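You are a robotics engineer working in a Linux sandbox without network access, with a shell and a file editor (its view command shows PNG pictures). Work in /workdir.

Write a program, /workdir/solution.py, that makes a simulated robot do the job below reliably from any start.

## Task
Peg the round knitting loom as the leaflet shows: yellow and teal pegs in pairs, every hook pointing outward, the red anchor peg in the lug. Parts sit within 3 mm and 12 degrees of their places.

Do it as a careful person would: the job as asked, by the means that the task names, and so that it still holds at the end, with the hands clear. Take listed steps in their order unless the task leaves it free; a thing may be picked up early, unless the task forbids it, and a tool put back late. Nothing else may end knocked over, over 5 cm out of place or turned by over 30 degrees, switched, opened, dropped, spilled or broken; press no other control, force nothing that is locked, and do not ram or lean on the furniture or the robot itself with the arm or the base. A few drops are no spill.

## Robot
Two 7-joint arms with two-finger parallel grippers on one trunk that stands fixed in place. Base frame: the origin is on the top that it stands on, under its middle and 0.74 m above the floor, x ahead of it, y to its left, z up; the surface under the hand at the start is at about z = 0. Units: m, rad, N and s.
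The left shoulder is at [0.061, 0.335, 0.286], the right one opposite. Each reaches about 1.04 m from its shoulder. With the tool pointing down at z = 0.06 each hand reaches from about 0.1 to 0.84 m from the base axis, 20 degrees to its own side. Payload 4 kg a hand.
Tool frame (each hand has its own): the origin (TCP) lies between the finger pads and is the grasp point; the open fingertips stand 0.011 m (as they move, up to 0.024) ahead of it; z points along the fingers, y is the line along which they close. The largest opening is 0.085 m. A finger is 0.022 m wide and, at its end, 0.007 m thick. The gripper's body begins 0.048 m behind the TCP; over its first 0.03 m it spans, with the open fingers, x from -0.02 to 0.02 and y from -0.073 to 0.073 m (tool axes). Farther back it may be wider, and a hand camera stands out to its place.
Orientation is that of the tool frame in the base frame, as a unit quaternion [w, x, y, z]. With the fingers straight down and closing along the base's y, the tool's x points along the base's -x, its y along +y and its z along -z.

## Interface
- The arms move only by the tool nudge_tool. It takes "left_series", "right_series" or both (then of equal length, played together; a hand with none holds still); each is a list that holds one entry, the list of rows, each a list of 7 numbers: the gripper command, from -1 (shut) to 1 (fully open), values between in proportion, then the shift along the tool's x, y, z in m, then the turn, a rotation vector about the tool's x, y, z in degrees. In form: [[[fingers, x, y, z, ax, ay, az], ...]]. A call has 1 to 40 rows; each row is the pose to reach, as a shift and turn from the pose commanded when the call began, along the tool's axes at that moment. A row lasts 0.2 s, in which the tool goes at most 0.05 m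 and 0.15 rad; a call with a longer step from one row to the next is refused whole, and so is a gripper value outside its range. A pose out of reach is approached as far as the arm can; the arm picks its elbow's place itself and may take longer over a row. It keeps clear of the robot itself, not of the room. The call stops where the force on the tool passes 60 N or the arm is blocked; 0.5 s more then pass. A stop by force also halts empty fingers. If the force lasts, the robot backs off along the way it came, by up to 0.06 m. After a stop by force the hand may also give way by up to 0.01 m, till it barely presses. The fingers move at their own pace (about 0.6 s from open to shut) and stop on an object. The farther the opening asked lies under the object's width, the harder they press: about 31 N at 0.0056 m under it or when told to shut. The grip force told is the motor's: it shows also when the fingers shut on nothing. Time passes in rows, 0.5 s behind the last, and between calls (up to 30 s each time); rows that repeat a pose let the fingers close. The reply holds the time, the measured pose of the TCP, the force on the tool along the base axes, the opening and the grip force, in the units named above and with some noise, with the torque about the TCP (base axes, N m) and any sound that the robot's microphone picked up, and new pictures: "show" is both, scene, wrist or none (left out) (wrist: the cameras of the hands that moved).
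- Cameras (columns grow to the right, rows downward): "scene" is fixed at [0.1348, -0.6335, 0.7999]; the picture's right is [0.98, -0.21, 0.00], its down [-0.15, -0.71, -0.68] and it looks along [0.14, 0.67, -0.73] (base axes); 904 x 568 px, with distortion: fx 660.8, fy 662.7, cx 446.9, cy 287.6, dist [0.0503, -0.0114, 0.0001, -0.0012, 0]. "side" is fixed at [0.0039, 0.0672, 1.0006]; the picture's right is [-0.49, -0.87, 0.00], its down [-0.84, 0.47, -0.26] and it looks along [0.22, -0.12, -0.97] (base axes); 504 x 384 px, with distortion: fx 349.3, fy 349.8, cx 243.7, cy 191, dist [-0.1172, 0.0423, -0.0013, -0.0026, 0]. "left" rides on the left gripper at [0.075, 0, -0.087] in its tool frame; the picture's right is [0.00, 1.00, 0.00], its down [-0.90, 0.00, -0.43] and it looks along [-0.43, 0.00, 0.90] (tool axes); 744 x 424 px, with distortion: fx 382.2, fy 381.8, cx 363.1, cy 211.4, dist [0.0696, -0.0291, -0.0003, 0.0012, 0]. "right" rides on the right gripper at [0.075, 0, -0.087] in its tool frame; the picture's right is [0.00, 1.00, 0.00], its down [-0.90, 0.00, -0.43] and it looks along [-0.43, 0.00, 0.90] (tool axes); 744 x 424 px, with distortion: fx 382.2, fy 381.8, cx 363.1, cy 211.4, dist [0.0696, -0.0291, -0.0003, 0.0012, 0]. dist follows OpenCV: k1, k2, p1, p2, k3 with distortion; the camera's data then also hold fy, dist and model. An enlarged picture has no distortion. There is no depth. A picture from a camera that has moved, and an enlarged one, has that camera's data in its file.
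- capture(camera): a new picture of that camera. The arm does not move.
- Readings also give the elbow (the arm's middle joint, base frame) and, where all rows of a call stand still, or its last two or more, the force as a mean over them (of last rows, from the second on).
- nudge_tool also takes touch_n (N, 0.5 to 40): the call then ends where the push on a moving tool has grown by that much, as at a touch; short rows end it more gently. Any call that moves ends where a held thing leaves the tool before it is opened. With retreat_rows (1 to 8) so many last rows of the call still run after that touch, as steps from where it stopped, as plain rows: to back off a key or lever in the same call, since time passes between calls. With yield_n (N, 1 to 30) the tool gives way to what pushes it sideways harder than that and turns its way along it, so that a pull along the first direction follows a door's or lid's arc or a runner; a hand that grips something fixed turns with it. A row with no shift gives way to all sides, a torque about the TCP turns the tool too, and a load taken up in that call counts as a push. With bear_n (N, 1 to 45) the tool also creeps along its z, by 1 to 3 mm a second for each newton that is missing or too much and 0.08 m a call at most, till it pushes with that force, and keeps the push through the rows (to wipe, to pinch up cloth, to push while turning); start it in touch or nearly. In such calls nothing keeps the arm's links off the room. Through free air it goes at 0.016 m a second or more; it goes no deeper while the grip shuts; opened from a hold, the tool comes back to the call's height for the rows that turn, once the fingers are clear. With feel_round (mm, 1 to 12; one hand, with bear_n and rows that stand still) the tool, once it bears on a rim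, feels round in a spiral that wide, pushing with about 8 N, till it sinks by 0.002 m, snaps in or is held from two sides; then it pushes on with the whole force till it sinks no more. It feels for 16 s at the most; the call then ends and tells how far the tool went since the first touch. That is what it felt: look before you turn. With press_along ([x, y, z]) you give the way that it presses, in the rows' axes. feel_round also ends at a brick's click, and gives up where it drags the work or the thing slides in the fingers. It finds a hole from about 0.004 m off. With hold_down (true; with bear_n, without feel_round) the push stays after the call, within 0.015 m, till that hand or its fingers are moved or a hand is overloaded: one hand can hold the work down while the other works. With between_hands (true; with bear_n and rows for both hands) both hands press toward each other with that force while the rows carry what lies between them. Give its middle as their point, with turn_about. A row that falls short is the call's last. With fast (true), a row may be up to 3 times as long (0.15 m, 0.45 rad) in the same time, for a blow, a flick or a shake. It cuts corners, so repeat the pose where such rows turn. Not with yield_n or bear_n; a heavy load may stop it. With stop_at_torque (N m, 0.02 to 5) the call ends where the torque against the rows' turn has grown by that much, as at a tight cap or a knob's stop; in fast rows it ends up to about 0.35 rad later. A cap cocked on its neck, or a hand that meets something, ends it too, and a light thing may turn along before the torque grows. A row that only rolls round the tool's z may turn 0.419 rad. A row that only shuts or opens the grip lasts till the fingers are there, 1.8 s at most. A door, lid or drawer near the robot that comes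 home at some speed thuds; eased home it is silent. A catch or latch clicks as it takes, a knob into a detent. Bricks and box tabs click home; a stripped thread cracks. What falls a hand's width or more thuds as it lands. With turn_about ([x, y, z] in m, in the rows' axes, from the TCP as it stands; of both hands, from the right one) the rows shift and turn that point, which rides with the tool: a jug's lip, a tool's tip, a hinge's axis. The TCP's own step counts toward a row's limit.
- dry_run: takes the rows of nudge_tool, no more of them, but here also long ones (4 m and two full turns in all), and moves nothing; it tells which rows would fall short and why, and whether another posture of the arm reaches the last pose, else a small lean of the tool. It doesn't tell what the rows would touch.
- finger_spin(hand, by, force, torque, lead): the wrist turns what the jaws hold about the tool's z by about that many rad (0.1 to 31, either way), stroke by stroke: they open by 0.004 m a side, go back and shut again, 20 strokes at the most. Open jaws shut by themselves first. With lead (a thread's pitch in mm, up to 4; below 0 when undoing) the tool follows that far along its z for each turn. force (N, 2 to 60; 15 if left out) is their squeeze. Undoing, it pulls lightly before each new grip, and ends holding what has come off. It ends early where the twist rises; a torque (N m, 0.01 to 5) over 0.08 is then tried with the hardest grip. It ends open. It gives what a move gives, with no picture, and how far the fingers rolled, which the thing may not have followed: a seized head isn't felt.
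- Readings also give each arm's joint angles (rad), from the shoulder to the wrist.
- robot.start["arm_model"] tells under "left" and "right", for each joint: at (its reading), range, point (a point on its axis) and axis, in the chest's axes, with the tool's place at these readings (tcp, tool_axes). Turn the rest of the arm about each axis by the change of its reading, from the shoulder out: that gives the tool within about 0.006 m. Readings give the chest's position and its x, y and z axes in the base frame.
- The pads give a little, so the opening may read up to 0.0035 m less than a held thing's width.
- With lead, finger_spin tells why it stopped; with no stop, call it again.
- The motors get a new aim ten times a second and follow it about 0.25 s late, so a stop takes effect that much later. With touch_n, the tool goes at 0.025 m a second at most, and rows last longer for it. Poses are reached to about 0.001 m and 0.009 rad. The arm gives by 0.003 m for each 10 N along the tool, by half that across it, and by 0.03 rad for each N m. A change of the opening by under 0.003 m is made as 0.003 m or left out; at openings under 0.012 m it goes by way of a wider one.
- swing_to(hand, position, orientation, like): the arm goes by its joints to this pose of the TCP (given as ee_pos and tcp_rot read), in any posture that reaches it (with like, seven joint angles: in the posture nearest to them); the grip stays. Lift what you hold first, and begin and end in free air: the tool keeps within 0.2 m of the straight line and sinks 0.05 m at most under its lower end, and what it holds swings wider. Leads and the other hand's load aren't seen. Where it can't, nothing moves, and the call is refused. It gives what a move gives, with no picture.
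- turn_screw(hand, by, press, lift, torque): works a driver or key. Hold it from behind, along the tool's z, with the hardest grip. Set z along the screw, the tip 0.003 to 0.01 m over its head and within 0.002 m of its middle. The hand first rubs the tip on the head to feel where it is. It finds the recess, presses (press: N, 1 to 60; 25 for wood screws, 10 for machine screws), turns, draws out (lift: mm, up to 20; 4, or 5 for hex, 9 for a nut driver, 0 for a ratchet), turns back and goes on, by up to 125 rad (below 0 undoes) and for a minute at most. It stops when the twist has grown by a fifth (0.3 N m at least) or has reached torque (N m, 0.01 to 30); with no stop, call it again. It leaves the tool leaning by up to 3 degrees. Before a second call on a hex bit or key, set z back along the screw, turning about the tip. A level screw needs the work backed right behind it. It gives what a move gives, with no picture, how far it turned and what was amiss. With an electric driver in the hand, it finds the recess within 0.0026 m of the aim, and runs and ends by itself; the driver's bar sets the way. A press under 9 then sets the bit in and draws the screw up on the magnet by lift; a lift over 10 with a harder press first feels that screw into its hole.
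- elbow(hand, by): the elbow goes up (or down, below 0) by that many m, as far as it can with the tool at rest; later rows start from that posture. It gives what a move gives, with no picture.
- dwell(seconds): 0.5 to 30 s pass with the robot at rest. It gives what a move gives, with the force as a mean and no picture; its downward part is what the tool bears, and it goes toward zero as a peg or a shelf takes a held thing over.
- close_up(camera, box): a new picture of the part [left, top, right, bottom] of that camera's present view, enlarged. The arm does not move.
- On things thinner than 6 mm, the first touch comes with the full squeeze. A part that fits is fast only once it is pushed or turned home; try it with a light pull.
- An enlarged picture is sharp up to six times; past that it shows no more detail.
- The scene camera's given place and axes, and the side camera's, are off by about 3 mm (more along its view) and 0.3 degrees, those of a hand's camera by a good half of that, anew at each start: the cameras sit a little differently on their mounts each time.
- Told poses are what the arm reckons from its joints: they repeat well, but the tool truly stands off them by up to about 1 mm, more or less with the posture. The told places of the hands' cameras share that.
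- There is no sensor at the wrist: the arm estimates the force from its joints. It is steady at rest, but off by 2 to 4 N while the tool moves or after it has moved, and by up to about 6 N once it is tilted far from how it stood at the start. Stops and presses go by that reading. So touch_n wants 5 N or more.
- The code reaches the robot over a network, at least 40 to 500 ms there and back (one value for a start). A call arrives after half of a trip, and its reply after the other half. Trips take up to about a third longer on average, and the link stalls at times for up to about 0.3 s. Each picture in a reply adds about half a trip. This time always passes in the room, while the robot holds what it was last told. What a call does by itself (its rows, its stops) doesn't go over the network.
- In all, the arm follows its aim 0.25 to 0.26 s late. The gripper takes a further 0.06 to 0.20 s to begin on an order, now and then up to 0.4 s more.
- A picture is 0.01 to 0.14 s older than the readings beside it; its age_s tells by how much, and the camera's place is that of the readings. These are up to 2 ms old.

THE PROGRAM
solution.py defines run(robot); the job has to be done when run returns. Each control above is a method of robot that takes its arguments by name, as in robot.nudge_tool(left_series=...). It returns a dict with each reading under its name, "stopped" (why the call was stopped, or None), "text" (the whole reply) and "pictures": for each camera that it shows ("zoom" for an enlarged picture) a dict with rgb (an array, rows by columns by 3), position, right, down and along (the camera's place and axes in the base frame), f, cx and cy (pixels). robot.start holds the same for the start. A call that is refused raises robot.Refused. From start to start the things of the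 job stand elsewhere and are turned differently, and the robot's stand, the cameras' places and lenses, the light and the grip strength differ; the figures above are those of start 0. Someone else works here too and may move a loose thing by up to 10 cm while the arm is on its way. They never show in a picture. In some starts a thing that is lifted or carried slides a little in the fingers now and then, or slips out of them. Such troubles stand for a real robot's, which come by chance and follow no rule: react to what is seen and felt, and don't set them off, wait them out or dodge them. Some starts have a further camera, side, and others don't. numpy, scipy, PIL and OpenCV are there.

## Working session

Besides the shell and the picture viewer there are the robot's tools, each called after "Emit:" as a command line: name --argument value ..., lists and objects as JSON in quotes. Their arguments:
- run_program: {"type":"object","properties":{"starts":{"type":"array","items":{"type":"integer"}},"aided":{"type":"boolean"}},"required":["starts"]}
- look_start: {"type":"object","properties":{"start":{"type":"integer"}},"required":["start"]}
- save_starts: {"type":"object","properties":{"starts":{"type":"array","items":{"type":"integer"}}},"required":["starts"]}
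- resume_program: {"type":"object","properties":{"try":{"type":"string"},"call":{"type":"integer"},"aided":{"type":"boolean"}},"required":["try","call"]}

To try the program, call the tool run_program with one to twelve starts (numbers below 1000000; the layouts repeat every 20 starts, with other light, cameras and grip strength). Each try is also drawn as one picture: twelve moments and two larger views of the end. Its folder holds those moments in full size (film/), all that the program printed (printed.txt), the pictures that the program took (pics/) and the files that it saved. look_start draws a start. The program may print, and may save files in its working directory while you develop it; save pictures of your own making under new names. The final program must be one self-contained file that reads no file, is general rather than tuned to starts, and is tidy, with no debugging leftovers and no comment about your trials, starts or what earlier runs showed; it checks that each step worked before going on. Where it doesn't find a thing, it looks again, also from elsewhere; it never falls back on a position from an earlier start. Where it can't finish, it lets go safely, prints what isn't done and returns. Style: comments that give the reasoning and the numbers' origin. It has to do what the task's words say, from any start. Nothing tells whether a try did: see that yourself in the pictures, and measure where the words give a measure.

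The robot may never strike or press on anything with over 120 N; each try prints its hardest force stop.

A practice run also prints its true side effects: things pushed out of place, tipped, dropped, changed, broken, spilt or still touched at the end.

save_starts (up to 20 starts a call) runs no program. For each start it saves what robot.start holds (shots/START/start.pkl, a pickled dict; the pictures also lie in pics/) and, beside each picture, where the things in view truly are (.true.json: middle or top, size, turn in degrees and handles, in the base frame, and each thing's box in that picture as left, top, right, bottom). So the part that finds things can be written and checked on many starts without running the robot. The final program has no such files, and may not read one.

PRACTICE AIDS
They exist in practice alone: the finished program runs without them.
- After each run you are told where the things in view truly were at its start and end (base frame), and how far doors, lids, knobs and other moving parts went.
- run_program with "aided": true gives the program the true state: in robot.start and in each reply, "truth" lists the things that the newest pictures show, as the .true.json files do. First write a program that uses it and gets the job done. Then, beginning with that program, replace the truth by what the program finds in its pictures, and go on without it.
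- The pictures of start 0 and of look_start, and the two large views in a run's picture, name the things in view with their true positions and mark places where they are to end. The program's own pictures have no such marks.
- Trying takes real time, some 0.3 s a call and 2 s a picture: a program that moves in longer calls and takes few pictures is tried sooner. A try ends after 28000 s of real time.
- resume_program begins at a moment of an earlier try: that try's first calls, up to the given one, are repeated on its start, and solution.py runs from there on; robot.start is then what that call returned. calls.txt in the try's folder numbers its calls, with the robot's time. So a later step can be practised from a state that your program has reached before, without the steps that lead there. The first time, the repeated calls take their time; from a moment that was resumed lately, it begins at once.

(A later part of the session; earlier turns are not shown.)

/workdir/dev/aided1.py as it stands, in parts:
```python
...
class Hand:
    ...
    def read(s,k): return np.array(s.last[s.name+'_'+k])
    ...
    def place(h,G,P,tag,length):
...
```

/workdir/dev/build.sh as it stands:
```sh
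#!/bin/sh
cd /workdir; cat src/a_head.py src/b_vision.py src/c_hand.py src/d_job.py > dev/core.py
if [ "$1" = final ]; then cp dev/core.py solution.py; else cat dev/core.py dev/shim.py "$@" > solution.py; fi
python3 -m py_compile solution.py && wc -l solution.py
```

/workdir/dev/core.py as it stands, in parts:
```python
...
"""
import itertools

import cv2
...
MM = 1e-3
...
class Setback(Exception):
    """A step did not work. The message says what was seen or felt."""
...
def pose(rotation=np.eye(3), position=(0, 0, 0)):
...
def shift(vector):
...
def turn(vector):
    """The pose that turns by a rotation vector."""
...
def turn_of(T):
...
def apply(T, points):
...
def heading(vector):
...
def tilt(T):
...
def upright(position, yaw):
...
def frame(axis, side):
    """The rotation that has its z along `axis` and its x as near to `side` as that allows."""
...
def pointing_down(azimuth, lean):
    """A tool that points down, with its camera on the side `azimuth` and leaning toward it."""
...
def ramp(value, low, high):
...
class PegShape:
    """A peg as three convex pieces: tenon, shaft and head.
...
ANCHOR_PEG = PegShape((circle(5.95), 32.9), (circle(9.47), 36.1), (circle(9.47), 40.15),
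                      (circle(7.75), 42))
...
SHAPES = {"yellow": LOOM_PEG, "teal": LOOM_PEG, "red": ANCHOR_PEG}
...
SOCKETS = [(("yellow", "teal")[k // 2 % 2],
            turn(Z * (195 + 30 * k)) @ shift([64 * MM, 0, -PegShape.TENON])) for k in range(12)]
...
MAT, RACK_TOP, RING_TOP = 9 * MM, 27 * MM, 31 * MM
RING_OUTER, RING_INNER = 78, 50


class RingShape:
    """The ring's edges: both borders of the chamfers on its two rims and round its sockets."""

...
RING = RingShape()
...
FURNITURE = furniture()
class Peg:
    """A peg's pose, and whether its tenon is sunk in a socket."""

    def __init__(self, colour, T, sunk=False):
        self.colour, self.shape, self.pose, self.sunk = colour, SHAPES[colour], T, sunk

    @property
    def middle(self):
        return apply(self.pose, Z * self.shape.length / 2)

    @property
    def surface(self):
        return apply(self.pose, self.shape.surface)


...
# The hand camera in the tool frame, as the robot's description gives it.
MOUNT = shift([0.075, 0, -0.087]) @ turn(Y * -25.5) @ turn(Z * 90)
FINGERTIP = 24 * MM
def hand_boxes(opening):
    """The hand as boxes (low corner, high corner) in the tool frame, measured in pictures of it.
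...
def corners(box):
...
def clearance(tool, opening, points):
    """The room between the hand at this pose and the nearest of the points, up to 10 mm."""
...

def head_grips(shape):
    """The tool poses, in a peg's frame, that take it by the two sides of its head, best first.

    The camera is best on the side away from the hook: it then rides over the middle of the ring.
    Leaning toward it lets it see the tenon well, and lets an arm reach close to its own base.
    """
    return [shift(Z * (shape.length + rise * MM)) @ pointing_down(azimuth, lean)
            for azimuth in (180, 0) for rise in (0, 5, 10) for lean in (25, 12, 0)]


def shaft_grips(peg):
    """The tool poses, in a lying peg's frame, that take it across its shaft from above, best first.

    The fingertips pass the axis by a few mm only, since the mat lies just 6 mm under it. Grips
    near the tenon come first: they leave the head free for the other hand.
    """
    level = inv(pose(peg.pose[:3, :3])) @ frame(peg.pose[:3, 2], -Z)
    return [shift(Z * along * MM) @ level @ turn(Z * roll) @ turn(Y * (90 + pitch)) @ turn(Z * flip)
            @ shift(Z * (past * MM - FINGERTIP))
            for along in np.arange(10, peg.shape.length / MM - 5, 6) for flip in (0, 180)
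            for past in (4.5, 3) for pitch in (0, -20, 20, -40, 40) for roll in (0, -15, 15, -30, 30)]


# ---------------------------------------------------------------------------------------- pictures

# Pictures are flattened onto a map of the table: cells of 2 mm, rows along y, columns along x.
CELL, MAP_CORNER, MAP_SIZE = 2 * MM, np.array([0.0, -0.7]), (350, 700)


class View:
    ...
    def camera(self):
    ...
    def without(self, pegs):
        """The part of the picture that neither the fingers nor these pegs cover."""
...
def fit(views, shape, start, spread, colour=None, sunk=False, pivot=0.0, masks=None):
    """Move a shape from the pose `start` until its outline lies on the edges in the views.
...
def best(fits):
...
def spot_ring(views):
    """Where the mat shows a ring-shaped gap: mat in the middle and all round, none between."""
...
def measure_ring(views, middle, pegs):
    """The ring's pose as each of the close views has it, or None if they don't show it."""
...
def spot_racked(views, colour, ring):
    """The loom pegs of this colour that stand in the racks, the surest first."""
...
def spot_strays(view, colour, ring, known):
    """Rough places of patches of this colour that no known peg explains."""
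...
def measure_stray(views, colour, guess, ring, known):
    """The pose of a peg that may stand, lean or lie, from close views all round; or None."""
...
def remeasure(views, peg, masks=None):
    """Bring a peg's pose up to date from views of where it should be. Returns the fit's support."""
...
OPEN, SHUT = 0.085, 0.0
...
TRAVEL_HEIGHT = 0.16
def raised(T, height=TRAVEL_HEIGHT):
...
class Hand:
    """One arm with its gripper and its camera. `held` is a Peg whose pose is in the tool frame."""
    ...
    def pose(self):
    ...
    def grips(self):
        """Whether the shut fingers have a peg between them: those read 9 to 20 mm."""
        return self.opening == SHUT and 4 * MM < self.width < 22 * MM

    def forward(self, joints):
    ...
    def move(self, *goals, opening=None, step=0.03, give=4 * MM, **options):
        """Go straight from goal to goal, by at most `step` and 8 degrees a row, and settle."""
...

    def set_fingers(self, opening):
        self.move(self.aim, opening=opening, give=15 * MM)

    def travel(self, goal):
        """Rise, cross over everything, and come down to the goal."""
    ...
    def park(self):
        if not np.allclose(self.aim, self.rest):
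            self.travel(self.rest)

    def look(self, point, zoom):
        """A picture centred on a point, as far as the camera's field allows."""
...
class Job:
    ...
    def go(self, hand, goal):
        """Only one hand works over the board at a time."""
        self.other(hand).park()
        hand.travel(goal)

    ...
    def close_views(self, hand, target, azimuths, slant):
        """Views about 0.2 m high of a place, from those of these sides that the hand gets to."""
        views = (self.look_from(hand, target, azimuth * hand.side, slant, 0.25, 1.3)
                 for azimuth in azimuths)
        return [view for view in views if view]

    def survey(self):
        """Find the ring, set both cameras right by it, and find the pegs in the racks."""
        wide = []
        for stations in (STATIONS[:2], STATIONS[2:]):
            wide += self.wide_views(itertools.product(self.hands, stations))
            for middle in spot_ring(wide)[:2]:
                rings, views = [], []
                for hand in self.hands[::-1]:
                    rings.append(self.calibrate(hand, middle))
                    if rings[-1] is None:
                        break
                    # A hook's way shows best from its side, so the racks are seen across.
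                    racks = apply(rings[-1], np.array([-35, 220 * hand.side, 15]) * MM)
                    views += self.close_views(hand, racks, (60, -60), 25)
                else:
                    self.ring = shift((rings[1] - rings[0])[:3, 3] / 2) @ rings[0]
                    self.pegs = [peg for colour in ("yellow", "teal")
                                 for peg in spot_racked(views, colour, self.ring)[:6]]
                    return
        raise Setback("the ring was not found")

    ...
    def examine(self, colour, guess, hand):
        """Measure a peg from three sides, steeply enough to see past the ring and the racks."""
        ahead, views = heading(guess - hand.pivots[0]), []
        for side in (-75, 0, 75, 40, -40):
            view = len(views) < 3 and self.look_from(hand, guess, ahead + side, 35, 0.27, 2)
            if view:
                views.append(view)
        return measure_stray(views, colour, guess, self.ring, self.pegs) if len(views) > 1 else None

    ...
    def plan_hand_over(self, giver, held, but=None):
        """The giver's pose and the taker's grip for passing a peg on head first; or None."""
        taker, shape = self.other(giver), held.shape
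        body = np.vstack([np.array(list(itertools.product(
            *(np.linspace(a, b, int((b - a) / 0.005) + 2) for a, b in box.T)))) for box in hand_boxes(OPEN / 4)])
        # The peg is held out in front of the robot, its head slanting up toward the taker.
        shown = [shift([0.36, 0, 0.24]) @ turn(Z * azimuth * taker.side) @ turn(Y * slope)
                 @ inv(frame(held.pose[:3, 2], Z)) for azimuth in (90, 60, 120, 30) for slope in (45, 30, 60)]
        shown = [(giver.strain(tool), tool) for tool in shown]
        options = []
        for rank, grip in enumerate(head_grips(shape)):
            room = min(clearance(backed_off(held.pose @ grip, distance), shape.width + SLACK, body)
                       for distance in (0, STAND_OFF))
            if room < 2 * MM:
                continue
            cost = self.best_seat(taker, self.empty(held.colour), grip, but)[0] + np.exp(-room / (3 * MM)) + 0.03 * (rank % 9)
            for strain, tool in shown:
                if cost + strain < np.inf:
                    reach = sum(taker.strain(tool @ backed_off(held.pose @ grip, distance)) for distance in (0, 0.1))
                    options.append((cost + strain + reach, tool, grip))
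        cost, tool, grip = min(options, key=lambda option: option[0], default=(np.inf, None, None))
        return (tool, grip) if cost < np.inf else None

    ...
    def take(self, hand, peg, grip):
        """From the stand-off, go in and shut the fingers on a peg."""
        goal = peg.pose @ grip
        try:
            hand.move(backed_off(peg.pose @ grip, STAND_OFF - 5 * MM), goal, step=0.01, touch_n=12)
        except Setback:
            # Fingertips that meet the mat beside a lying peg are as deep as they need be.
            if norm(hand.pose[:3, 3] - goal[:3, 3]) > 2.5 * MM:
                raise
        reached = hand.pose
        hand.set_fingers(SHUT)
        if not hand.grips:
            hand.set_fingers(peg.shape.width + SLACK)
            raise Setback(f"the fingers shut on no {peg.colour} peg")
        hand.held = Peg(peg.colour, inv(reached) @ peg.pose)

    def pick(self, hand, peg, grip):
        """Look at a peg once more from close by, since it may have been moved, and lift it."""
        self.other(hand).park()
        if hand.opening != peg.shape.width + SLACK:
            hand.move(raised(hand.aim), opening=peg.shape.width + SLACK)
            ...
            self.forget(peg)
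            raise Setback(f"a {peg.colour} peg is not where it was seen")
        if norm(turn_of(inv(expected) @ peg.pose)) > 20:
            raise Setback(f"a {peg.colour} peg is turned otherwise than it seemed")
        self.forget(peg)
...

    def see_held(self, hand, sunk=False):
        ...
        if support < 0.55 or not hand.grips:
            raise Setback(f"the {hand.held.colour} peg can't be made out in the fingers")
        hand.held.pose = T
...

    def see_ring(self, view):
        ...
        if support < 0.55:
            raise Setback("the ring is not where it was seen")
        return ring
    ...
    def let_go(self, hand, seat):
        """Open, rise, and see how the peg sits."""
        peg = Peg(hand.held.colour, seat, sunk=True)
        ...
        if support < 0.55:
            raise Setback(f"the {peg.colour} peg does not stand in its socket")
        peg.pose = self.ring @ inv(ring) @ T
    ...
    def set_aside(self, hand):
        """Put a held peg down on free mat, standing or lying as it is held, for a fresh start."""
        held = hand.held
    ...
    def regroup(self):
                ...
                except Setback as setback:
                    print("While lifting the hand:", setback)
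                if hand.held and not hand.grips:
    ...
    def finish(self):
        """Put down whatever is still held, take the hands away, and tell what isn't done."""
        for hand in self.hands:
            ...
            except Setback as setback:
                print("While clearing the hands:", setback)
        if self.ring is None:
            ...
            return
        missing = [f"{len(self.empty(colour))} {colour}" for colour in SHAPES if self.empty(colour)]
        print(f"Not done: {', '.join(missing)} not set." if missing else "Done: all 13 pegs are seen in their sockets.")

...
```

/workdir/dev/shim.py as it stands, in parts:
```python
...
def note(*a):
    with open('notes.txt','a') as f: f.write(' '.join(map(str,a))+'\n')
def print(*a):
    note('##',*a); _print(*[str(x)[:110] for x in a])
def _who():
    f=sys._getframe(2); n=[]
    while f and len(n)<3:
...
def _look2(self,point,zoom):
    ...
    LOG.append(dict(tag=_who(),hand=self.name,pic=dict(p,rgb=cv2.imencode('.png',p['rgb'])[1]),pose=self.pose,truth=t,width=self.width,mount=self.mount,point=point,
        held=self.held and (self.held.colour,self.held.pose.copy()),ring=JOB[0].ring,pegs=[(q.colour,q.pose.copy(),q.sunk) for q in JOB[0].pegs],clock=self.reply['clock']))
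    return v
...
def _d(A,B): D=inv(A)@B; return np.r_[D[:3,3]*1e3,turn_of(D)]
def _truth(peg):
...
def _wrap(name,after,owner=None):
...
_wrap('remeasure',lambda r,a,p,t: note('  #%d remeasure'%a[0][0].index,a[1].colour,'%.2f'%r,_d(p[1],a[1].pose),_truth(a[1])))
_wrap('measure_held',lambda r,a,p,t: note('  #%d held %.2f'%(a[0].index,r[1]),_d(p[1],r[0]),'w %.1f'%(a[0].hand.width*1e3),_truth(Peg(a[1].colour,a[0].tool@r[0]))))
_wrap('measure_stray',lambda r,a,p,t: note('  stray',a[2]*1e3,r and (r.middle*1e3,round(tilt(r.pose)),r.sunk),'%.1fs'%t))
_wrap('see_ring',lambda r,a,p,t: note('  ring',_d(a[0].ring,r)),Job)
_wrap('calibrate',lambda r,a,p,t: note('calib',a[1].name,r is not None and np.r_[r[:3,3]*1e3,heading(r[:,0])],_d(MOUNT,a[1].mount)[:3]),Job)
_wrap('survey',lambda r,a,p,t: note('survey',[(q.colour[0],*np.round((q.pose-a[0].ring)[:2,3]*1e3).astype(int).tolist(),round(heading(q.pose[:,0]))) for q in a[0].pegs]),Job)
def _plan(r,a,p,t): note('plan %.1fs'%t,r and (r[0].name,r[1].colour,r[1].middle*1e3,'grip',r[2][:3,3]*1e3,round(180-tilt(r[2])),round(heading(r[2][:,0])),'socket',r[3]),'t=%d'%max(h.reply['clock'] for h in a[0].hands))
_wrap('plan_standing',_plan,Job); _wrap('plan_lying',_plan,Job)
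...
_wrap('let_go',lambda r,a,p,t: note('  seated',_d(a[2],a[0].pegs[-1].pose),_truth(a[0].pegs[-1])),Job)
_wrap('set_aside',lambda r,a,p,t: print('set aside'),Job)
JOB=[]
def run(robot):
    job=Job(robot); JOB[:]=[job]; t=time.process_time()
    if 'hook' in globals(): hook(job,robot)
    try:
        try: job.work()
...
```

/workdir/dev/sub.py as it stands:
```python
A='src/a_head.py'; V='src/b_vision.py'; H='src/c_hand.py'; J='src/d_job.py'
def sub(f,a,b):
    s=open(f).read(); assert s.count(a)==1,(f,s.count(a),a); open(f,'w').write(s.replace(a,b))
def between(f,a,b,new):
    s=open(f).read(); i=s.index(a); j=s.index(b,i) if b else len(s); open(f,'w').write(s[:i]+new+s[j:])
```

```bash
cd /workdir && cat > src/d_job.py <<'EOF'
# ----------------------------------------------------------------------------------------- the job

# The fingers open 2.5 mm a side round a peg: more than the error of its measured place, and less
# than the 5 mm that they have between two neighbours on the ring.
SLACK = 5 * MM
# How far short of a grip the hand stops for its last look.
STAND_OFF = 35 * MM
# How far over its seat a peg is measured: its tip is then 8 mm over the socket.
HOVER = PegShape.TENON + 8 * MM
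# Wide views as (x, y toward the hand's side, azimuth toward that side). The first two take in all
# that the hand can reach in front of the robot; the others look behind things, from other sides.
STATIONS = [(0.24, 0.2, 0), (0.42, 0.2, 0), (0.32, 0.0, -60), (0.32, 0.35, 50), (0.32, 0.0, 40),
            (0.18, 0.1, -40), (0.32, 0.35, -60)]


def by_head(held):
    """Whether a held peg hangs from the fingers by its head, so that it can be set in a socket."""
    return held.pose[2, 2] < -0.5 and held.middle[2] > held.shape.length / 2 - 12 * MM


def span(shape, grip):
    """How wide a peg is where the pads pass it, on their way to this grip."""
    x, y, z = apply(inv(grip), shape.surface).T
    return 2 * np.abs(y[(np.abs(x) < 13 * MM) & (z < FINGERTIP + 2 * MM)]).max(initial=6 * MM)


def backed_off(tool, distance=STAND_OFF):
    return tool @ shift(-Z * distance)


def cheapest(options):
    """The option, of those given as (cost, option), that costs least; None if none is possible."""
    cost, option = min(options, key=lambda pair: pair[0], default=(np.inf, None))
    return option if cost < np.inf else None


class Job:
    def __init__(self, robot):
        self.hands = [Hand(robot, name) for name in ("left", "right")]
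        self.ring, self.survey_due = None, True
        self.pegs = []                          # those whose place is known, but for a held one
        self.last_seen = None                   # where a peg that went missing was before
        self.lost = dict.fromkeys(SHAPES, 0)    # how many a whole search did not turn up

    # ------------------------------------------------------------------------------ what is known

    def is_home(self, peg, index):
        """Whether a peg sits in this socket, a little better than the 3 mm and 12 degrees asked."""
        colour, socket = SOCKETS[index]
        off = inv(self.ring @ socket) @ peg.pose
        # The anchor is round, so only a loom peg has a way to point.
        angle = tilt(off) if peg.shape is ANCHOR_PEG else norm(turn_of(off))
        return peg.colour == colour and norm(off[:3, 3]) < 2.5 * MM and angle < 10

    def seated(self, peg):
        return any(self.is_home(peg, index) for index in range(len(SOCKETS)))

    def empty(self, colour):
        return [index for index, (wanted, _) in enumerate(SOCKETS)
                if wanted == colour and not any(self.is_home(peg, index) for peg in self.pegs)]

    def loose(self, colour):
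        return [peg for peg in self.pegs if peg.colour == colour and not self.seated(peg)]

    def missing(self, colour):
        return len(self.empty(colour)) - len(self.loose(colour))

    def forget(self, peg):
        self.pegs.remove(peg)
        self.last_seen = peg.middle

    def other(self, hand):
        return self.hands[hand is self.hands[0]]

    def obstacles(self, but=None):
        return np.vstack([apply(self.ring, FURNITURE)]
                         + [peg.surface for peg in self.pegs if peg is not but])

    def crowding(self, tool, opening, but=None):
        """A cost that grows as the hand nears something, and is infinite within half a mm."""
        lowest = min(apply(tool, corners(box))[:, 2].min() for box in hand_boxes(opening))
        points = self.obstacles(but)
        room = min(lowest, clearance(tool, opening, points[points[:, 2] > lowest - 10 * MM]))
        return np.exp(-room / MM) if room > 0.5 * MM else np.inf

    # ------------------------------------------------------------------------------------ looking

    def go(self, hand, goal):
        """Only one hand works over the board at a time."""
        self.other(hand).park()
        hand.travel(goal)

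    def look_from(self, hand, target, azimuth, slant, distance, zoom):
        """A view of the target from this side and angle off plumb; None if out of reach."""
        tool = pointing_down(azimuth, slant - CAMERA_SLANT)
        tool = shift(target - apply(tool @ MOUNT, Z * distance)) @ tool
        if hand.strain(tool) > 0.5 or (self.ring is not None and self.crowding(tool, OPEN) > 0.001):
            return None
        # Wide open, the fingers stand out of the picture's middle.
        hand.open_aloft(OPEN)
        self.go(hand, tool)
        return hand.look(target, zoom)

    def wide_views(self, stations):
        for hand, (x, y, azimuth) in stations:
            target = np.array([x, y * hand.side, MAT])
            view = self.look_from(hand, target, azimuth * hand.side, 15, 0.4, 1)
            if view:
                yield view

    def close_views(self, hand, target, azimuths, slant):
        """Views about 0.2 m high of a place, from those of these sides that the hand gets to."""
        views = (self.look_from(hand, target, azimuth * hand.side, slant, 0.25, 1.3)
                 for azimuth in azimuths)
        return [view for view in views if view]

    def survey(self):
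        """Find the ring, set both cameras right by it, and find the pegs."""
        wide = []
        for stations in (STATIONS[:2], STATIONS[2:]):
            wide += self.wide_views(itertools.product(self.hands, stations))
            if any(self.take_stock(middle) for middle in spot_ring(wide)[:2]):
                self.survey_due = False
                self.search("red", wide)
                return
        raise Setback("the ring was not found")

    def take_stock(self, middle):
        """Measure the ring and the racks' pegs from close by. Returns False if no ring is there."""
        rings, views = [], []
        for hand in self.hands[::-1]:
            rings.append(self.calibrate(hand, middle))
            if rings[-1] is None:
                return False
            # A hook's way shows best from its side, so the racks are seen across.
            racks = apply(rings[-1], np.array([-35, 220 * hand.side, 15]) * MM)
            views += self.close_views(hand, racks, (60, -60), 25)
        ring = shift((rings[1] - rings[0])[:3, 3] / 2) @ rings[0]
        # If the ring was moved since an earlier survey, the pegs that are home went with it.
        self.pegs = [Peg(peg.colour, ring @ inv(self.ring) @ peg.pose, sunk=True)
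                     for peg in self.pegs if self.seated(peg)]
        self.ring = ring
        for colour in ("yellow", "teal"):
            self.pegs += spot_racked(views, colour, ring)[:self.missing(colour)]
        return True

    def calibrate(self, hand, middle):
        """Correct a camera's place on its hand, and return the ring's pose; None if it isn't seen.

        A camera that sits off its told place sees the ring off by as much, and that error turns
        with the hand while the ring stays. The ring's known height, weighted tenfold, does the rest.
        """
        views = self.close_views(hand, middle, (-70, 0, 70), 15)
        rings = measure_ring(views, middle, self.pegs) if len(views) > 1 else None
        if rings is None:
            return None
        terms = np.vstack([np.c_[np.eye(3), -view.camera[:3, :3]] for view in views]
                          + [np.r_[10 * Z, 0, 0, 0]])
        seen = np.concatenate([ring[:3, 3] for ring in rings] + [[10 * RING_TOP]])
        answer = np.linalg.lstsq(terms, seen, rcond=None)[0]
        if np.abs(terms @ answer - seen).max() > 2 * MM:
            return None
        hand.mount = hand.mount @ shift(answer[3:])
        return upright(answer[:3], heading(sum(ring[:, 0] for ring in rings)))

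    def look_round(self):
        """Wide views of all the board, beginning where a peg was last seen."""
        stations = list(itertools.product(self.hands, STATIONS))
        if self.last_seen is not None:
            x, y, _ = self.last_seen
            stations.sort(key=lambda station: station[0].side * y < 0)
            hand = stations[0][0]
            stations.insert(0, (hand, (x, y * hand.side, 0)))
        return self.wide_views(stations)

    def search(self, colour, views):
        """Follow up this colour's patches in the views until one proves to be a peg."""
        tried = []
        for view in views:
            for guess in spot_strays(view, colour, self.ring, self.pegs)[:3]:
                # A place gets a second chance, with the other hand, before it counts as no peg.
                before = sum(norm(guess - place) < 0.03 for place in tried)
                if before < 2:
                    tried.append(guess)
                    peg = self.examine(colour, guess, self.hands[int(guess[1] < 0) ^ before])
                    if peg:
                        self.pegs.append(peg)
                        return True
        return False

    def examine(self, colour, guess, hand):
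        """Measure a peg from three sides, steeply enough to see past the ring and the racks."""
        ahead, views = heading(guess - hand.pivots[0]), []
        for side in (-75, 0, 75, 40, -40):
            view = len(views) < 3 and self.look_from(hand, guess, ahead + side, 35, 0.27, 2)
            if view:
                views.append(view)
        return measure_stray(views, colour, guess, self.ring, self.pegs) if len(views) > 1 else None

    # ----------------------------------------------------------------------------------- planning

    def seats(self, sockets):
        """The poses of a peg that is home in these sockets. The anchor fits either way round."""
        return [self.ring @ SOCKETS[index][1] @ turn(Z * yaw) for index in sockets
                for yaw in ((0, 180) if SOCKETS[index][0] == "red" else (0,))]

    def rack_seats(self):
        """The poses of a peg in the racks' free sockets."""
        seats = [self.ring @ socket @ turn(Z * yaw) for socket in RACK_SOCKETS for yaw in (0, 180)]
        return [seat for seat in seats if all(
            norm(peg.surface[:, :2] - seat[:2, 3], axis=1).min() > 12 * MM for peg in self.pegs)]

    def seat_cost(self, hand, seat, grip, opening, but=None):
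        tool = seat @ grip
        cost = hand.strain(tool)
        if cost < np.inf:
            cost += hand.strain(raised(tool)) + self.crowding(tool, opening, but)
        return cost

    def pick_cost(self, hand, peg, grip):
        tool, opening = peg.pose @ grip, span(peg.shape, grip) + SLACK
        # A tool more than 45 degrees off plumb would bring the forearm down among the things.
        cost = self.crowding(tool, opening, peg) if tool[2, 2] < -0.7 else np.inf
        if cost < np.inf:
            cost += hand.strain(tool) + hand.strain(raised(backed_off(tool)))
        if cost < np.inf:
            cost += max(self.crowding(backed_off(tool, part * STAND_OFF), opening, peg)
                        for part in (0.5, 1))
        # Reaching across in front of the other arm is allowed, but not liked.
        return cost + ramp(-hand.side * tool[1, 3], 0.05, 0.25)

    def plan_standing(self, pegs):
        """(hand, peg, grip, seats) for one of these standing pegs of one colour; or None.

        All of them are matched to the sockets at once, since the sockets that are hard for one
        arm have to be left to the pegs on the other side.
        """
        shape, sockets = pegs[0].shape, self.empty(pegs[0].colour)
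        grips = head_grips(shape)
        # The first three grips nearly always do, and are quick to try.
        for count in (3, len(grips)):
            ways = list(itertools.product(self.hands, grips[:count]))
            picks = np.array([[self.pick_cost(hand, peg, grip) + dislike
                               for hand, (dislike, grip) in ways] for peg in pegs])
            seats = np.array([[min(self.seat_cost(hand, seat, grip, shape.width + SLACK, pegs[0])
                                   for seat in self.seats([index]))
                               for hand, (_, grip) in ways] for index in sockets])
            costs, plans = picks[:, None] + seats, []
            for i, j in zip(*linear_sum_assignment(np.minimum(costs.min(2), 100))):
                if costs[i, j].min() < np.inf:
                    hand, (_, grip) = ways[costs[i, j].argmin()]
                    plans.append((hand, pegs[i], grip, self.seats([sockets[j]])))
            if plans:
                # The hand that is out goes on, to spare a change of arms.
                return min(plans, key=lambda plan: plan[0].parked)
        return None

    def plan_lying(self, peg):
        """(hand, peg, grip, no seats) for a fallen peg; or None.

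        A grip that the other hand can take the peg from is best. Failing that any will do, and
        the peg is laid down again where there is more room.
        """
        options = [(self.pick_cost(hand, peg, grip) + dislike, (hand, peg, grip, []))
                   for dislike, grip in lying_grips(peg) for hand in self.hands]
        for cost, (hand, _, grip, _) in sorted(options, key=lambda option: option[0])[:12]:
            if cost < np.inf and self.plan_hand_over(hand, Peg(peg.colour, inv(grip)), peg):
                return hand, peg, grip, []
        return cheapest(options)

    def plan_hand_over(self, giver, held, but=None):
        """The giver's pose and the taker's grip for passing a peg on head first; or None."""
        taker, opening = self.other(giver), held.shape.width + SLACK
        body = np.vstack([np.mgrid[tuple(slice(low, high, 10j) for low, high in box.T)]
                          .reshape(3, -1).T for box in hand_boxes(span(held.shape, inv(held.pose)))])
        # The peg is held out in front of the robot, its head slanting up toward the taker.
        shown = [shift([0.36, 0, 0.24]) @ turn(Z * azimuth * taker.side) @ turn(Y * slope)
                 @ inv(frame(held.pose[:3, 2], Z)) @ shift(-held.middle)
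                 for azimuth in (90, 60, 120, 30) for slope in (45, 30, 60)]
        shown = [(giver.strain(tool) + self.crowding(tool, OPEN), tool) for tool in shown]
        options = []
        for dislike, grip in head_grips(held.shape):
            taking = held.pose @ grip
            room = min(clearance(backed_off(taking, distance), opening, body)
                       for distance in (0, 0.02, 0.05))
            if room > 2 * MM:
                cost = dislike + np.exp(-room / (3 * MM)) + min(
                    self.seat_cost(taker, seat, grip, opening, but)
                    for seat in self.seats(self.empty(held.colour)))
                options += [(cost + strain + taker.strain(tool @ taking)
                             + taker.strain(tool @ backed_off(taking, 0.1)), (tool, grip))
                            for strain, tool in shown if cost + strain < np.inf]
        return cheapest(options)

    # ------------------------------------------------------------------------------------- acting

    def take(self, hand, peg, grip):
        """From the stand-off, go in and shut the fingers on a peg."""
        goal, opening = peg.pose @ grip, hand.opening
        hand.feel(backed_off(goal, STAND_OFF - 5 * MM), goal)
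        reached = hand.pose
        # Fingertips that meet the mat beside a lying peg are as deep as they need be.
        if norm(reached[:3, 3] - goal[:3, 3]) > 2.5 * MM:
            raise Setback(f"the fingers met something on their way to a {peg.colour} peg")
        hand.set_fingers(SHUT)
        if not hand.grips:
            hand.set_fingers(opening)
            raise Setback(f"the fingers shut on no {peg.colour} peg")
        hand.held = Peg(peg.colour, inv(reached) @ peg.pose)

    def pick(self, hand, peg, grip):
        """Look at a peg once more from close by, since it may have been moved, and lift it."""
        expected = peg.pose
        hand.open_aloft(span(peg.shape, grip) + SLACK)
        self.go(hand, backed_off(expected @ grip))
        if remeasure([hand.look(peg.middle, 2.2)], peg) < 0.55:
            self.forget(peg)
            raise Setback(f"a {peg.colour} peg is not where it was seen")
        if norm(turn_of(inv(expected) @ peg.pose)) > 20:
            raise Setback(f"a {peg.colour} peg is turned otherwise than it seemed")
        self.forget(peg)
        if not peg.sunk:
            # A loose peg's roll about its axis is the least sure, and the grip need not follow it.
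            grip = turn(Z * turn_of(inv(peg.pose) @ expected)[2]) @ grip
        self.take(hand, peg, grip)
        way = peg.pose[:3, 2] if peg.sunk else -hand.aim[:3, 2]
        hand.move(shift(way * 20 * MM) @ hand.aim, step=0.007)

    def see_held(self, hand, looker=None, sunk=False):
        """Measure the peg in a hand, by default with that hand's own camera. Returns the view."""
        # The head is the nearer end and fills more of the picture, so the middle lies toward it.
        middle = apply(hand.pose @ hand.held.pose, Z * (hand.held.shape.length - 30 * MM))
        view = (looker or hand).look(middle, 1.8)
        T, support = measure_held(view, hand, sunk)
        if support < 0.55 or not hand.grips:
            raise Setback(f"the {hand.held.colour} peg can't be made out in the fingers")
        hand.held.pose = T
        return view

    def see_seat(self, view, seat, peg):
        """A seat as a view of the peg has it, so that the two share the arm's small errors."""
        if norm(seat[:3, 3] - self.ring[:3, 3]) > 0.12:
            return seat     # A rack's socket: the ring is out of the picture.
        mask = view.without(self.pegs + [peg])
        ring, support = fit([view], RING, self.ring, [1.5, 1.5, 0.7, 0.05, 0.05, 0.5], masks=[mask])
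        self.survey_due = support < 0.55
        if self.survey_due:
            raise Setback("the ring is not where it was seen")
        return ring @ inv(self.ring) @ seat

    def insert(self, hand, seats):
        """Set a peg that is held by its head in one of these seats. False if none suits the grip."""
        held = hand.held

        def check_room():
            """The peg may have turned in the fingers, and the hand has to turn as much."""
            if self.seat_cost(hand, seat, inv(held.pose), held.shape.width) == np.inf:
                raise Setback(f"the {held.colour} peg has shifted too far in the fingers")

        seat = cheapest((self.seat_cost(hand, seat, inv(held.pose), held.shape.width + SLACK / 2),
                         seat) for seat in seats)
        if seat is None:
            return False
        self.go(hand, raised(seat @ inv(held.pose)))
        self.see_held(hand)
        # One view tells least how far off the tip is along its line of sight, so further tries
        # go a little nearer and farther. The chamfers take in about 2 mm.
        for nudge in (0, 0, 1.5, -1.5):
            check_room()
            hand.move(shift(Z * HOVER) @ seat @ inv(held.pose))
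            view = self.see_held(hand)
            check_room()
            seen = self.see_seat(view, seat, Peg(held.colour, view.tool @ held.pose))
            if self.push_home(hand, shift(view.tool[:3, 0] * [1, 1, 0] * nudge * MM) @ seen):
                self.let_go(hand, seat)
                return True
            hand.move(shift(Z * HOVER) @ hand.pose, step=0.008)
        raise Setback(f"the {held.colour} peg does not go into its socket")

    def push_home(self, hand, seat):
        """Lower the tenon into its socket, and tell whether it went in.

        The arm gives 3 mm for each 10 N, so a block shows as a lag behind the pose asked.
        """
        goal = seat @ inv(hand.held.pose)
        lag = hand.aim[:3, 3] - hand.pose[:3, 3]

        def lowered(height, step):
            hand.move(shift(Z * height + lag) @ goal, step=step, give=15 * MM)
            return hand.pose[2, 3] - goal[2, 3]

        lowered(PegShape.TENON + 4 * MM, 0.01)
        # Asked 6 mm into the socket, a tip that stands on the rim bears some 20 N and no more.
        # Asked 3 mm past its seat, a peg is pushed home with 10 N.
        if lowered(8 * MM, 0.002) > 11.5 * MM or lowered(-3 * MM, 0.003) > 3 * MM:
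            return False
        hand.move(shift(Z * 2.5 * MM) @ hand.aim, give=15 * MM)
        # A peg that slid up in the fingers would feel the same, so it has to be seen down there.
        self.see_held(hand, sunk=True)
        return (inv(seat) @ hand.pose @ hand.held.pose)[2, 3] < 5 * MM

    def let_go(self, hand, seat):
        """Open, rise, and see how the peg sits."""
        peg = Peg(hand.held.colour, seat, sunk=True)
        self.release(hand, Z)
        view = hand.look(peg.middle, 2)
        seen = self.see_seat(view, seat, peg)
        T, support = fit([view], peg.shape, seen, [0.5, 0.5, 3, 1.5, 1.5, 4], peg.colour, sunk=True)
        if support < 0.55:
            raise Setback(f"the {peg.colour} peg does not stand in its socket")
        peg.pose = seat @ inv(seen) @ T
        self.pegs.append(peg)

    def release(self, hand, way):
        hand.held, self.last_seen = None, hand.pose[:3, 3]
        hand.set_fingers(hand.width + SLACK)
        hand.move(shift(way * STAND_OFF) @ hand.aim, step=0.012)

    def hand_over(self, giver):
        """Pass a peg on to the other hand, which takes its head. False if there is no way to."""
        taker, held = self.other(giver), giver.held
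        plan = self.plan_hand_over(giver, held)
        if plan is None:
            return False
        tool, grip = plan
        planned = tool @ held.pose @ grip
        self.go(giver, tool)
        taker.open_aloft(held.shape.width + SLACK)
        taker.travel(backed_off(planned, 0.1))
        try:
            # The giver's own camera sees little of a peg across its pads, so the taker measures.
            taker.move(backed_off(planned, STAND_OFF + 10 * MM))
            self.see_held(giver, taker)
            peg = Peg(held.colour, giver.pose @ held.pose)
            change = inv(planned) @ peg.pose @ grip
            if norm(change[:3, 3]) > 6 * MM or norm(turn_of(change)) > 15:
                raise Setback(f"the {held.colour} peg has shifted in the fingers")
            self.take(taker, peg, grip)
            self.release(giver, -giver.aim[:3, 2])
        finally:
            taker.move(backed_off(taker.aim, 0.05), backed_off(planned, 0.1))
        giver.park()
        self.see_held(taker)
        return True

    def lay_down(self, hand):
        """Put a held peg down on free mat, standing or lying as it is held, for a fresh start."""
        held = hand.held
        axis = held.pose[:3, 2]
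        level = inv(frame(axis, X)) if by_head(held) else frame(X, -Z) @ inv(frame(axis, Z))
        opening, points = hand.width + SLACK, self.obstacles()
        points = points[points[:, 2] > MAT + MM]
        underside = np.vstack([held.surface] + [corners(box) for box in hand_boxes(hand.width)])
        options = []
        # The mat is free along a strip between the ring and the leaflet.
        for y, yaw in itertools.product(np.arange(-0.3, 0.31, 0.05), (0, 90, 180, 270)):
            spot = apply(self.ring, np.array([0.135, y, MAT - RING_TOP]))
            tool = turn(Z * yaw) @ level
            base = np.r_[apply(tool, held.middle)[:2], apply(tool, underside)[:, 2].min()]
            tool = shift(spot - base) @ tool
            room = norm(points[:, :2] - spot[:2], axis=1).min()
            options.append((hand.strain(tool) + self.crowding(shift(Z * 3 * MM) @ tool, opening)
                            + 10 * np.exp(-room / 0.02) + norm(spot - hand.aim[:3, 3]), tool))
        tool = cheapest(options)
        if tool is None:
            raise Setback(f"there is no room to put the {held.colour} peg down")
        self.go(hand, shift(Z * STAND_OFF) @ tool)
        # The last millimetre past the mat makes sure that the peg rests on it before it is let go.
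        hand.feel(shift(-Z * MM) @ tool)
        self.release(hand, Z)

    def deliver(self, hand, seats):
        """Bring a held peg on its way. One that keeps failing is put away, to be taken afresh."""
        held = hand.held
        held.tries += 1
        if by_head(held):
            done = (held.tries <= 3 and self.insert(hand, seats)
                    or held.tries <= 5 and self.insert(hand, self.rack_seats()))
        else:
            done = held.tries <= 3 and self.hand_over(hand)
        if not done:
            self.lay_down(hand)

    # ------------------------------------------------------------------------------- the whole job

    def advance(self, colour):
        """Take up one more peg of this colour. Returns False if there is none that can be taken."""
        loose = self.loose(colour)
        standing = [peg for peg in loose if tilt(peg.pose) < 12]
        # A fallen peg comes first, as it may lie in the way of the others.
        plans = (self.plan_standing([peg]) or self.plan_lying(peg)
                 for peg in loose if peg not in standing)
        plan = next(filter(None, plans), None) or (standing and self.plan_standing(standing))
        if not plan:
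            return False
        hand, peg, grip, seats = plan
        self.pick(hand, peg, grip)
        self.deliver(hand, seats)
        return True

    def step(self):
        """Do the next thing that is to be done. Returns False if there is none."""
        for hand in self.hands:
            if hand.held:
                self.deliver(hand, self.seats(self.empty(hand.held.colour)))
                return True
        if self.survey_due:
            self.survey()
        # Every peg is found before another is moved, so that the hands keep clear of all of them.
        for colour in SHAPES:
            if self.missing(colour) > self.lost[colour]:
                if not self.search(colour, self.look_round()):
                    self.lost[colour] = self.missing(colour)
                return True
        return any(self.advance(colour) for colour in SHAPES if self.empty(colour))

    def regroup(self):
        """After a setback, get the hands straight up out of the things, and note what they hold."""
        for hand in self.hands:
            where = hand.pose[:3, 3]
            if hand.held and not hand.grips:
                hand.held, self.last_seen = None, where
            try:
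                if where[2] < TRAVEL_HEIGHT - 5 * MM:
                    hand.move(raised(hand.aim), step=0.02)
            except Setback as setback:
                print("While lifting the hand:", setback)

    def inspect(self):
        """Measure the ring's pegs from three sides, and forget any that isn't seen in its place."""
        hand = min(self.hands, key=lambda hand: hand.parked)
        views = self.close_views(hand, self.ring[:3, 3] + Z * 0.02, (70, 0, -70), 20)
        for peg in [peg for peg in self.pegs if self.seated(peg)]:
            others = [other for other in self.pegs if other is not peg]
            if remeasure(views, peg, [view.without(others) for view in views]) < 0.45:
                self.forget(peg)

    def work(self):
        """Do the leaflet's steps. After a setback the work goes on from what is then seen."""
        inspected = False
        # Thirteen pegs take thirteen steps, and each one that falls takes three or four more.
        for _ in range(70):
            try:
                if self.step():
                    inspected = False
                elif inspected:
                    return
                else:
                    self.inspect()
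                    inspected = True
            except Setback as setback:
                print("Setback:", setback)
                self.regroup()

    def finish(self):
        """Put down whatever is still held, take the hands away, and tell what isn't done."""
        for hand in self.hands:
            try:
                if hand.held:
                    self.lay_down(hand)
                hand.park()
            except Setback as setback:
                print("While clearing the hands:", setback)
        undone = [f"{len(self.empty(colour))} {colour}" for colour in SHAPES if self.empty(colour)]
        print(f"Not done: {', '.join(undone)} not set." if undone
              else "Done: all 13 pegs are seen in their sockets.")


def run(robot):
    job = Job(robot)
    try:
        job.work()
    finally:
        job.finish()
EOF
python3 - <<'EOF'
exec(open('dev/sub.py').read())
sub(A,'''MOUNT = shift([0.075, 0, -0.087]) @ turn(Y * -25.5) @ turn(Z * 90)''','''CAMERA_SLANT = 25.5
MOUNT = shift([0.075, 0, -0.087]) @ turn(Y * -CAMERA_SLANT) @ turn(Z * 90)''')
sub(A,'''RING_OUTER, RING_INNER = 78, 50
''','''RING_OUTER, RING_INNER = 78, 50
# The board has two racks of three sockets on either side of the ring.
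RACK_SOCKETS = [shift([x * MM, side * y * MM, RACK_TOP - RING_TOP - PegShape.TENON])
                for x in (0, -70) for y in (175, 220, 265) for side in (1, -1)]
''')
sub(A,'''    """A peg's pose, and whether its tenon is sunk in a socket."""

    def __init__(self, colour, T, sunk=False):
        self.colour, self.shape, self.pose, self.sunk = colour, SHAPES[colour], T, sunk
''','''    """A peg's pose, whether its tenon is sunk in a socket, and the tries made with this grip."""

    def __init__(self, colour, T, sunk=False):
        self.colour, self.shape, self.pose, self.sunk = colour, SHAPES[colour], T, sunk
        self.tries = 0
''')
between(A,'def head_grips',None,'''def head_grips(shape):
    """(dislike, tool pose in the peg's frame) for the grips on the two sides of a peg's head.

    The camera is best on the side away from the hook: it then rides over the middle of the ring.
    Leaning toward it lets it see the tenon well, and lets an arm reach close to its own base.
    """
    return [(0.01 * rise + 0.003 * (25 - lean),
             shift(Z * (shape.length + rise * MM)) @ pointing_down(azimuth, lean))
            for azimuth in (180, 0) for rise in (0, 5, 10) for lean in (25, 12, 0)]


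def lying_grips(peg):
    """(dislike, tool pose in the peg's frame) for the grips on a lying peg from above.

    The fingertips pass the axis by a few mm only, since the mat lies just 6 mm under it. Plumb
    grips on the shaft's lower end are best: they leave the head free for the other hand.
    """
    level = inv(pose(peg.pose[:3, :3])) @ frame(peg.pose[:3, 2], -Z)
    length, grips = peg.shape.length / MM, []
    for along, flip, past, pitch, roll in itertools.product(
            np.arange(10, length - 5, 6), (0, 180), (4.5, 3), range(-40, 41, 20), range(-30, 31, 15)):
        dislike = abs(along - length + 42) / 30 + (pitch ** 2 + roll ** 2) / 2000 + (4.5 - past) / 10
        grips.append((dislike, shift(Z * along * MM) @ level @ turn(Z * roll) @ turn(Y * (90 + pitch))
                      @ turn(Z * flip) @ shift(Z * (past * MM - FINGERTIP))))
    return grips


''')
sub(H,'''        """Whether the shut fingers have a peg between them: those read 9 to 20 mm."""
        return self.opening == SHUT and 4 * MM < self.width < 22 * MM
''','''        """Whether the shut fingers have something between them; a tenon reads over 4 mm."""
        return self.opening == SHUT and self.width > 4 * MM

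    @property
    def parked(self):
        return np.allclose(self.aim, self.rest)
''')
sub(H,'if not np.allclose(self.aim, self.rest):','if not self.parked:')
sub(H,'''    def set_fingers(self, opening):
        self.move(self.aim, opening=opening, give=15 * MM)
''','''    def feel(self, *goals):
        """Go slowly, and end at a touch: 12 N, well over the force reading's error of 6 N."""
        with contextlib.suppress(Setback):
            self.move(*goals, step=0.01, touch_n=12)

    def set_fingers(self, opening):
        self.move(self.aim, opening=opening, give=15 * MM)

    def open_aloft(self, opening):
        """Set the fingers' opening, but only once they are up and clear of the pegs."""
        if self.opening != opening:
            if self.aim[2, 3] < TRAVEL_HEIGHT:
                self.move(raised(self.aim))
            self.set_fingers(opening)
''')
sub(A,'import itertools\n','import contextlib\nimport itertools\n')
S='dev/shim.py'
between(S,"_wrap('measure_held'","_wrap('measure_stray'","""_mh=measure_held
def measure_held(v,h,sunk=False):
    r=_mh(v,h,sunk); note('  #%d held %.2f'%(v.index,r[1]),_d(h.held.pose,r[0]),'w %.1f'%(h.width*1e3),_truth(Peg(h.held.colour,h.pose@r[0]))); return r
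""")
sub(S,"_wrap('see_ring',lambda r,a,p,t: note('  ring',_d(a[0].ring,r)),Job)","_wrap('see_seat',lambda r,a,p,t: note('  ring',_d(a[2],r)),Job)")
sub(S,"_wrap('set_aside',lambda r,a,p,t: print('set aside'),Job)","_wrap('lay_down',lambda r,a,p,t: print('laid down'),Job)\n_wrap('rack_seats',lambda r,a,p,t: print('to rack'),Job)")
sub(S,"'socket',r[3])","'seat',[round(heading((inv(a[0].ring)@s)[:,3])) for s in r[3]])")
sub(S,"def print(*a):\n    note('##',*a); _print(*[str(x)[:110] for x in a])","NP=[0]\ndef print(*a):\n    note('##',*a); NP[0]+=1\n    if (NP[0]<9 and 'inject' not in str(a)) or 'one:' in str(a): _print(*[str(x)[:70] for x in a])")
sub(S,"    if 'hook' in globals()","    NP[0]=0\n    if 'hook' in globals()")
sub(S,"        held=self.held and","        other=(lambda o:(o.pose,o.width,o.held and (o.held.colour,o.held.pose.copy())))(JOB[0].other(self)),held=self.held and")
EOF
cat > dev/hook_drop.py <<'EOF'
def hook(job,robot,P=0.55):
    rng=np.random.default_rng(int(abs(robot.start['left_ee_pos'][0])*1e6)+SEED)
    call=Hand.call; dropped=[0]
    def call2(self,control,goal,give,**k):
        key=self.name+'_series'; f=sys._getframe(2)
        if self.held and key in k and f.f_code.co_name=='travel' and f.f_back.f_back.f_code.co_name=='insert' and len(k[key][0])>9 and dropped[0]<9 and not getattr(self.held,'safe',0):
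            self.held.safe=1
            if rng.random()<(0.75 if self.held.colour=='red' else P):
                rows=k[key][0]; n=int(rng.integers(3,len(rows)+1)); rows=rows[:n]+[[0.0]+r[1:] for r in (rows+[rows[-1]]*3)[n:n+3]]
                self.reply=control(**{key:[rows]}); self.aim=self.pose; self.move(self.aim,opening=SHUT); dropped[0]+=1
                raise Setback('injected drop')
        return call(self,control,goal,give,**k)
    Hand.call=call2
    w=job.work
    def work2(): w(); (job.step() and w())
    job.work=work2
SEED=0
EOF
dev/build.sh dev/hook_drop.py; python3 -m pyflakes dev/core.py 2>&1 | head; awk 'length>100' dev/core.py | wc -l
```

```text
1468 solution.py
python3.13: No module named pyflakes
27
```

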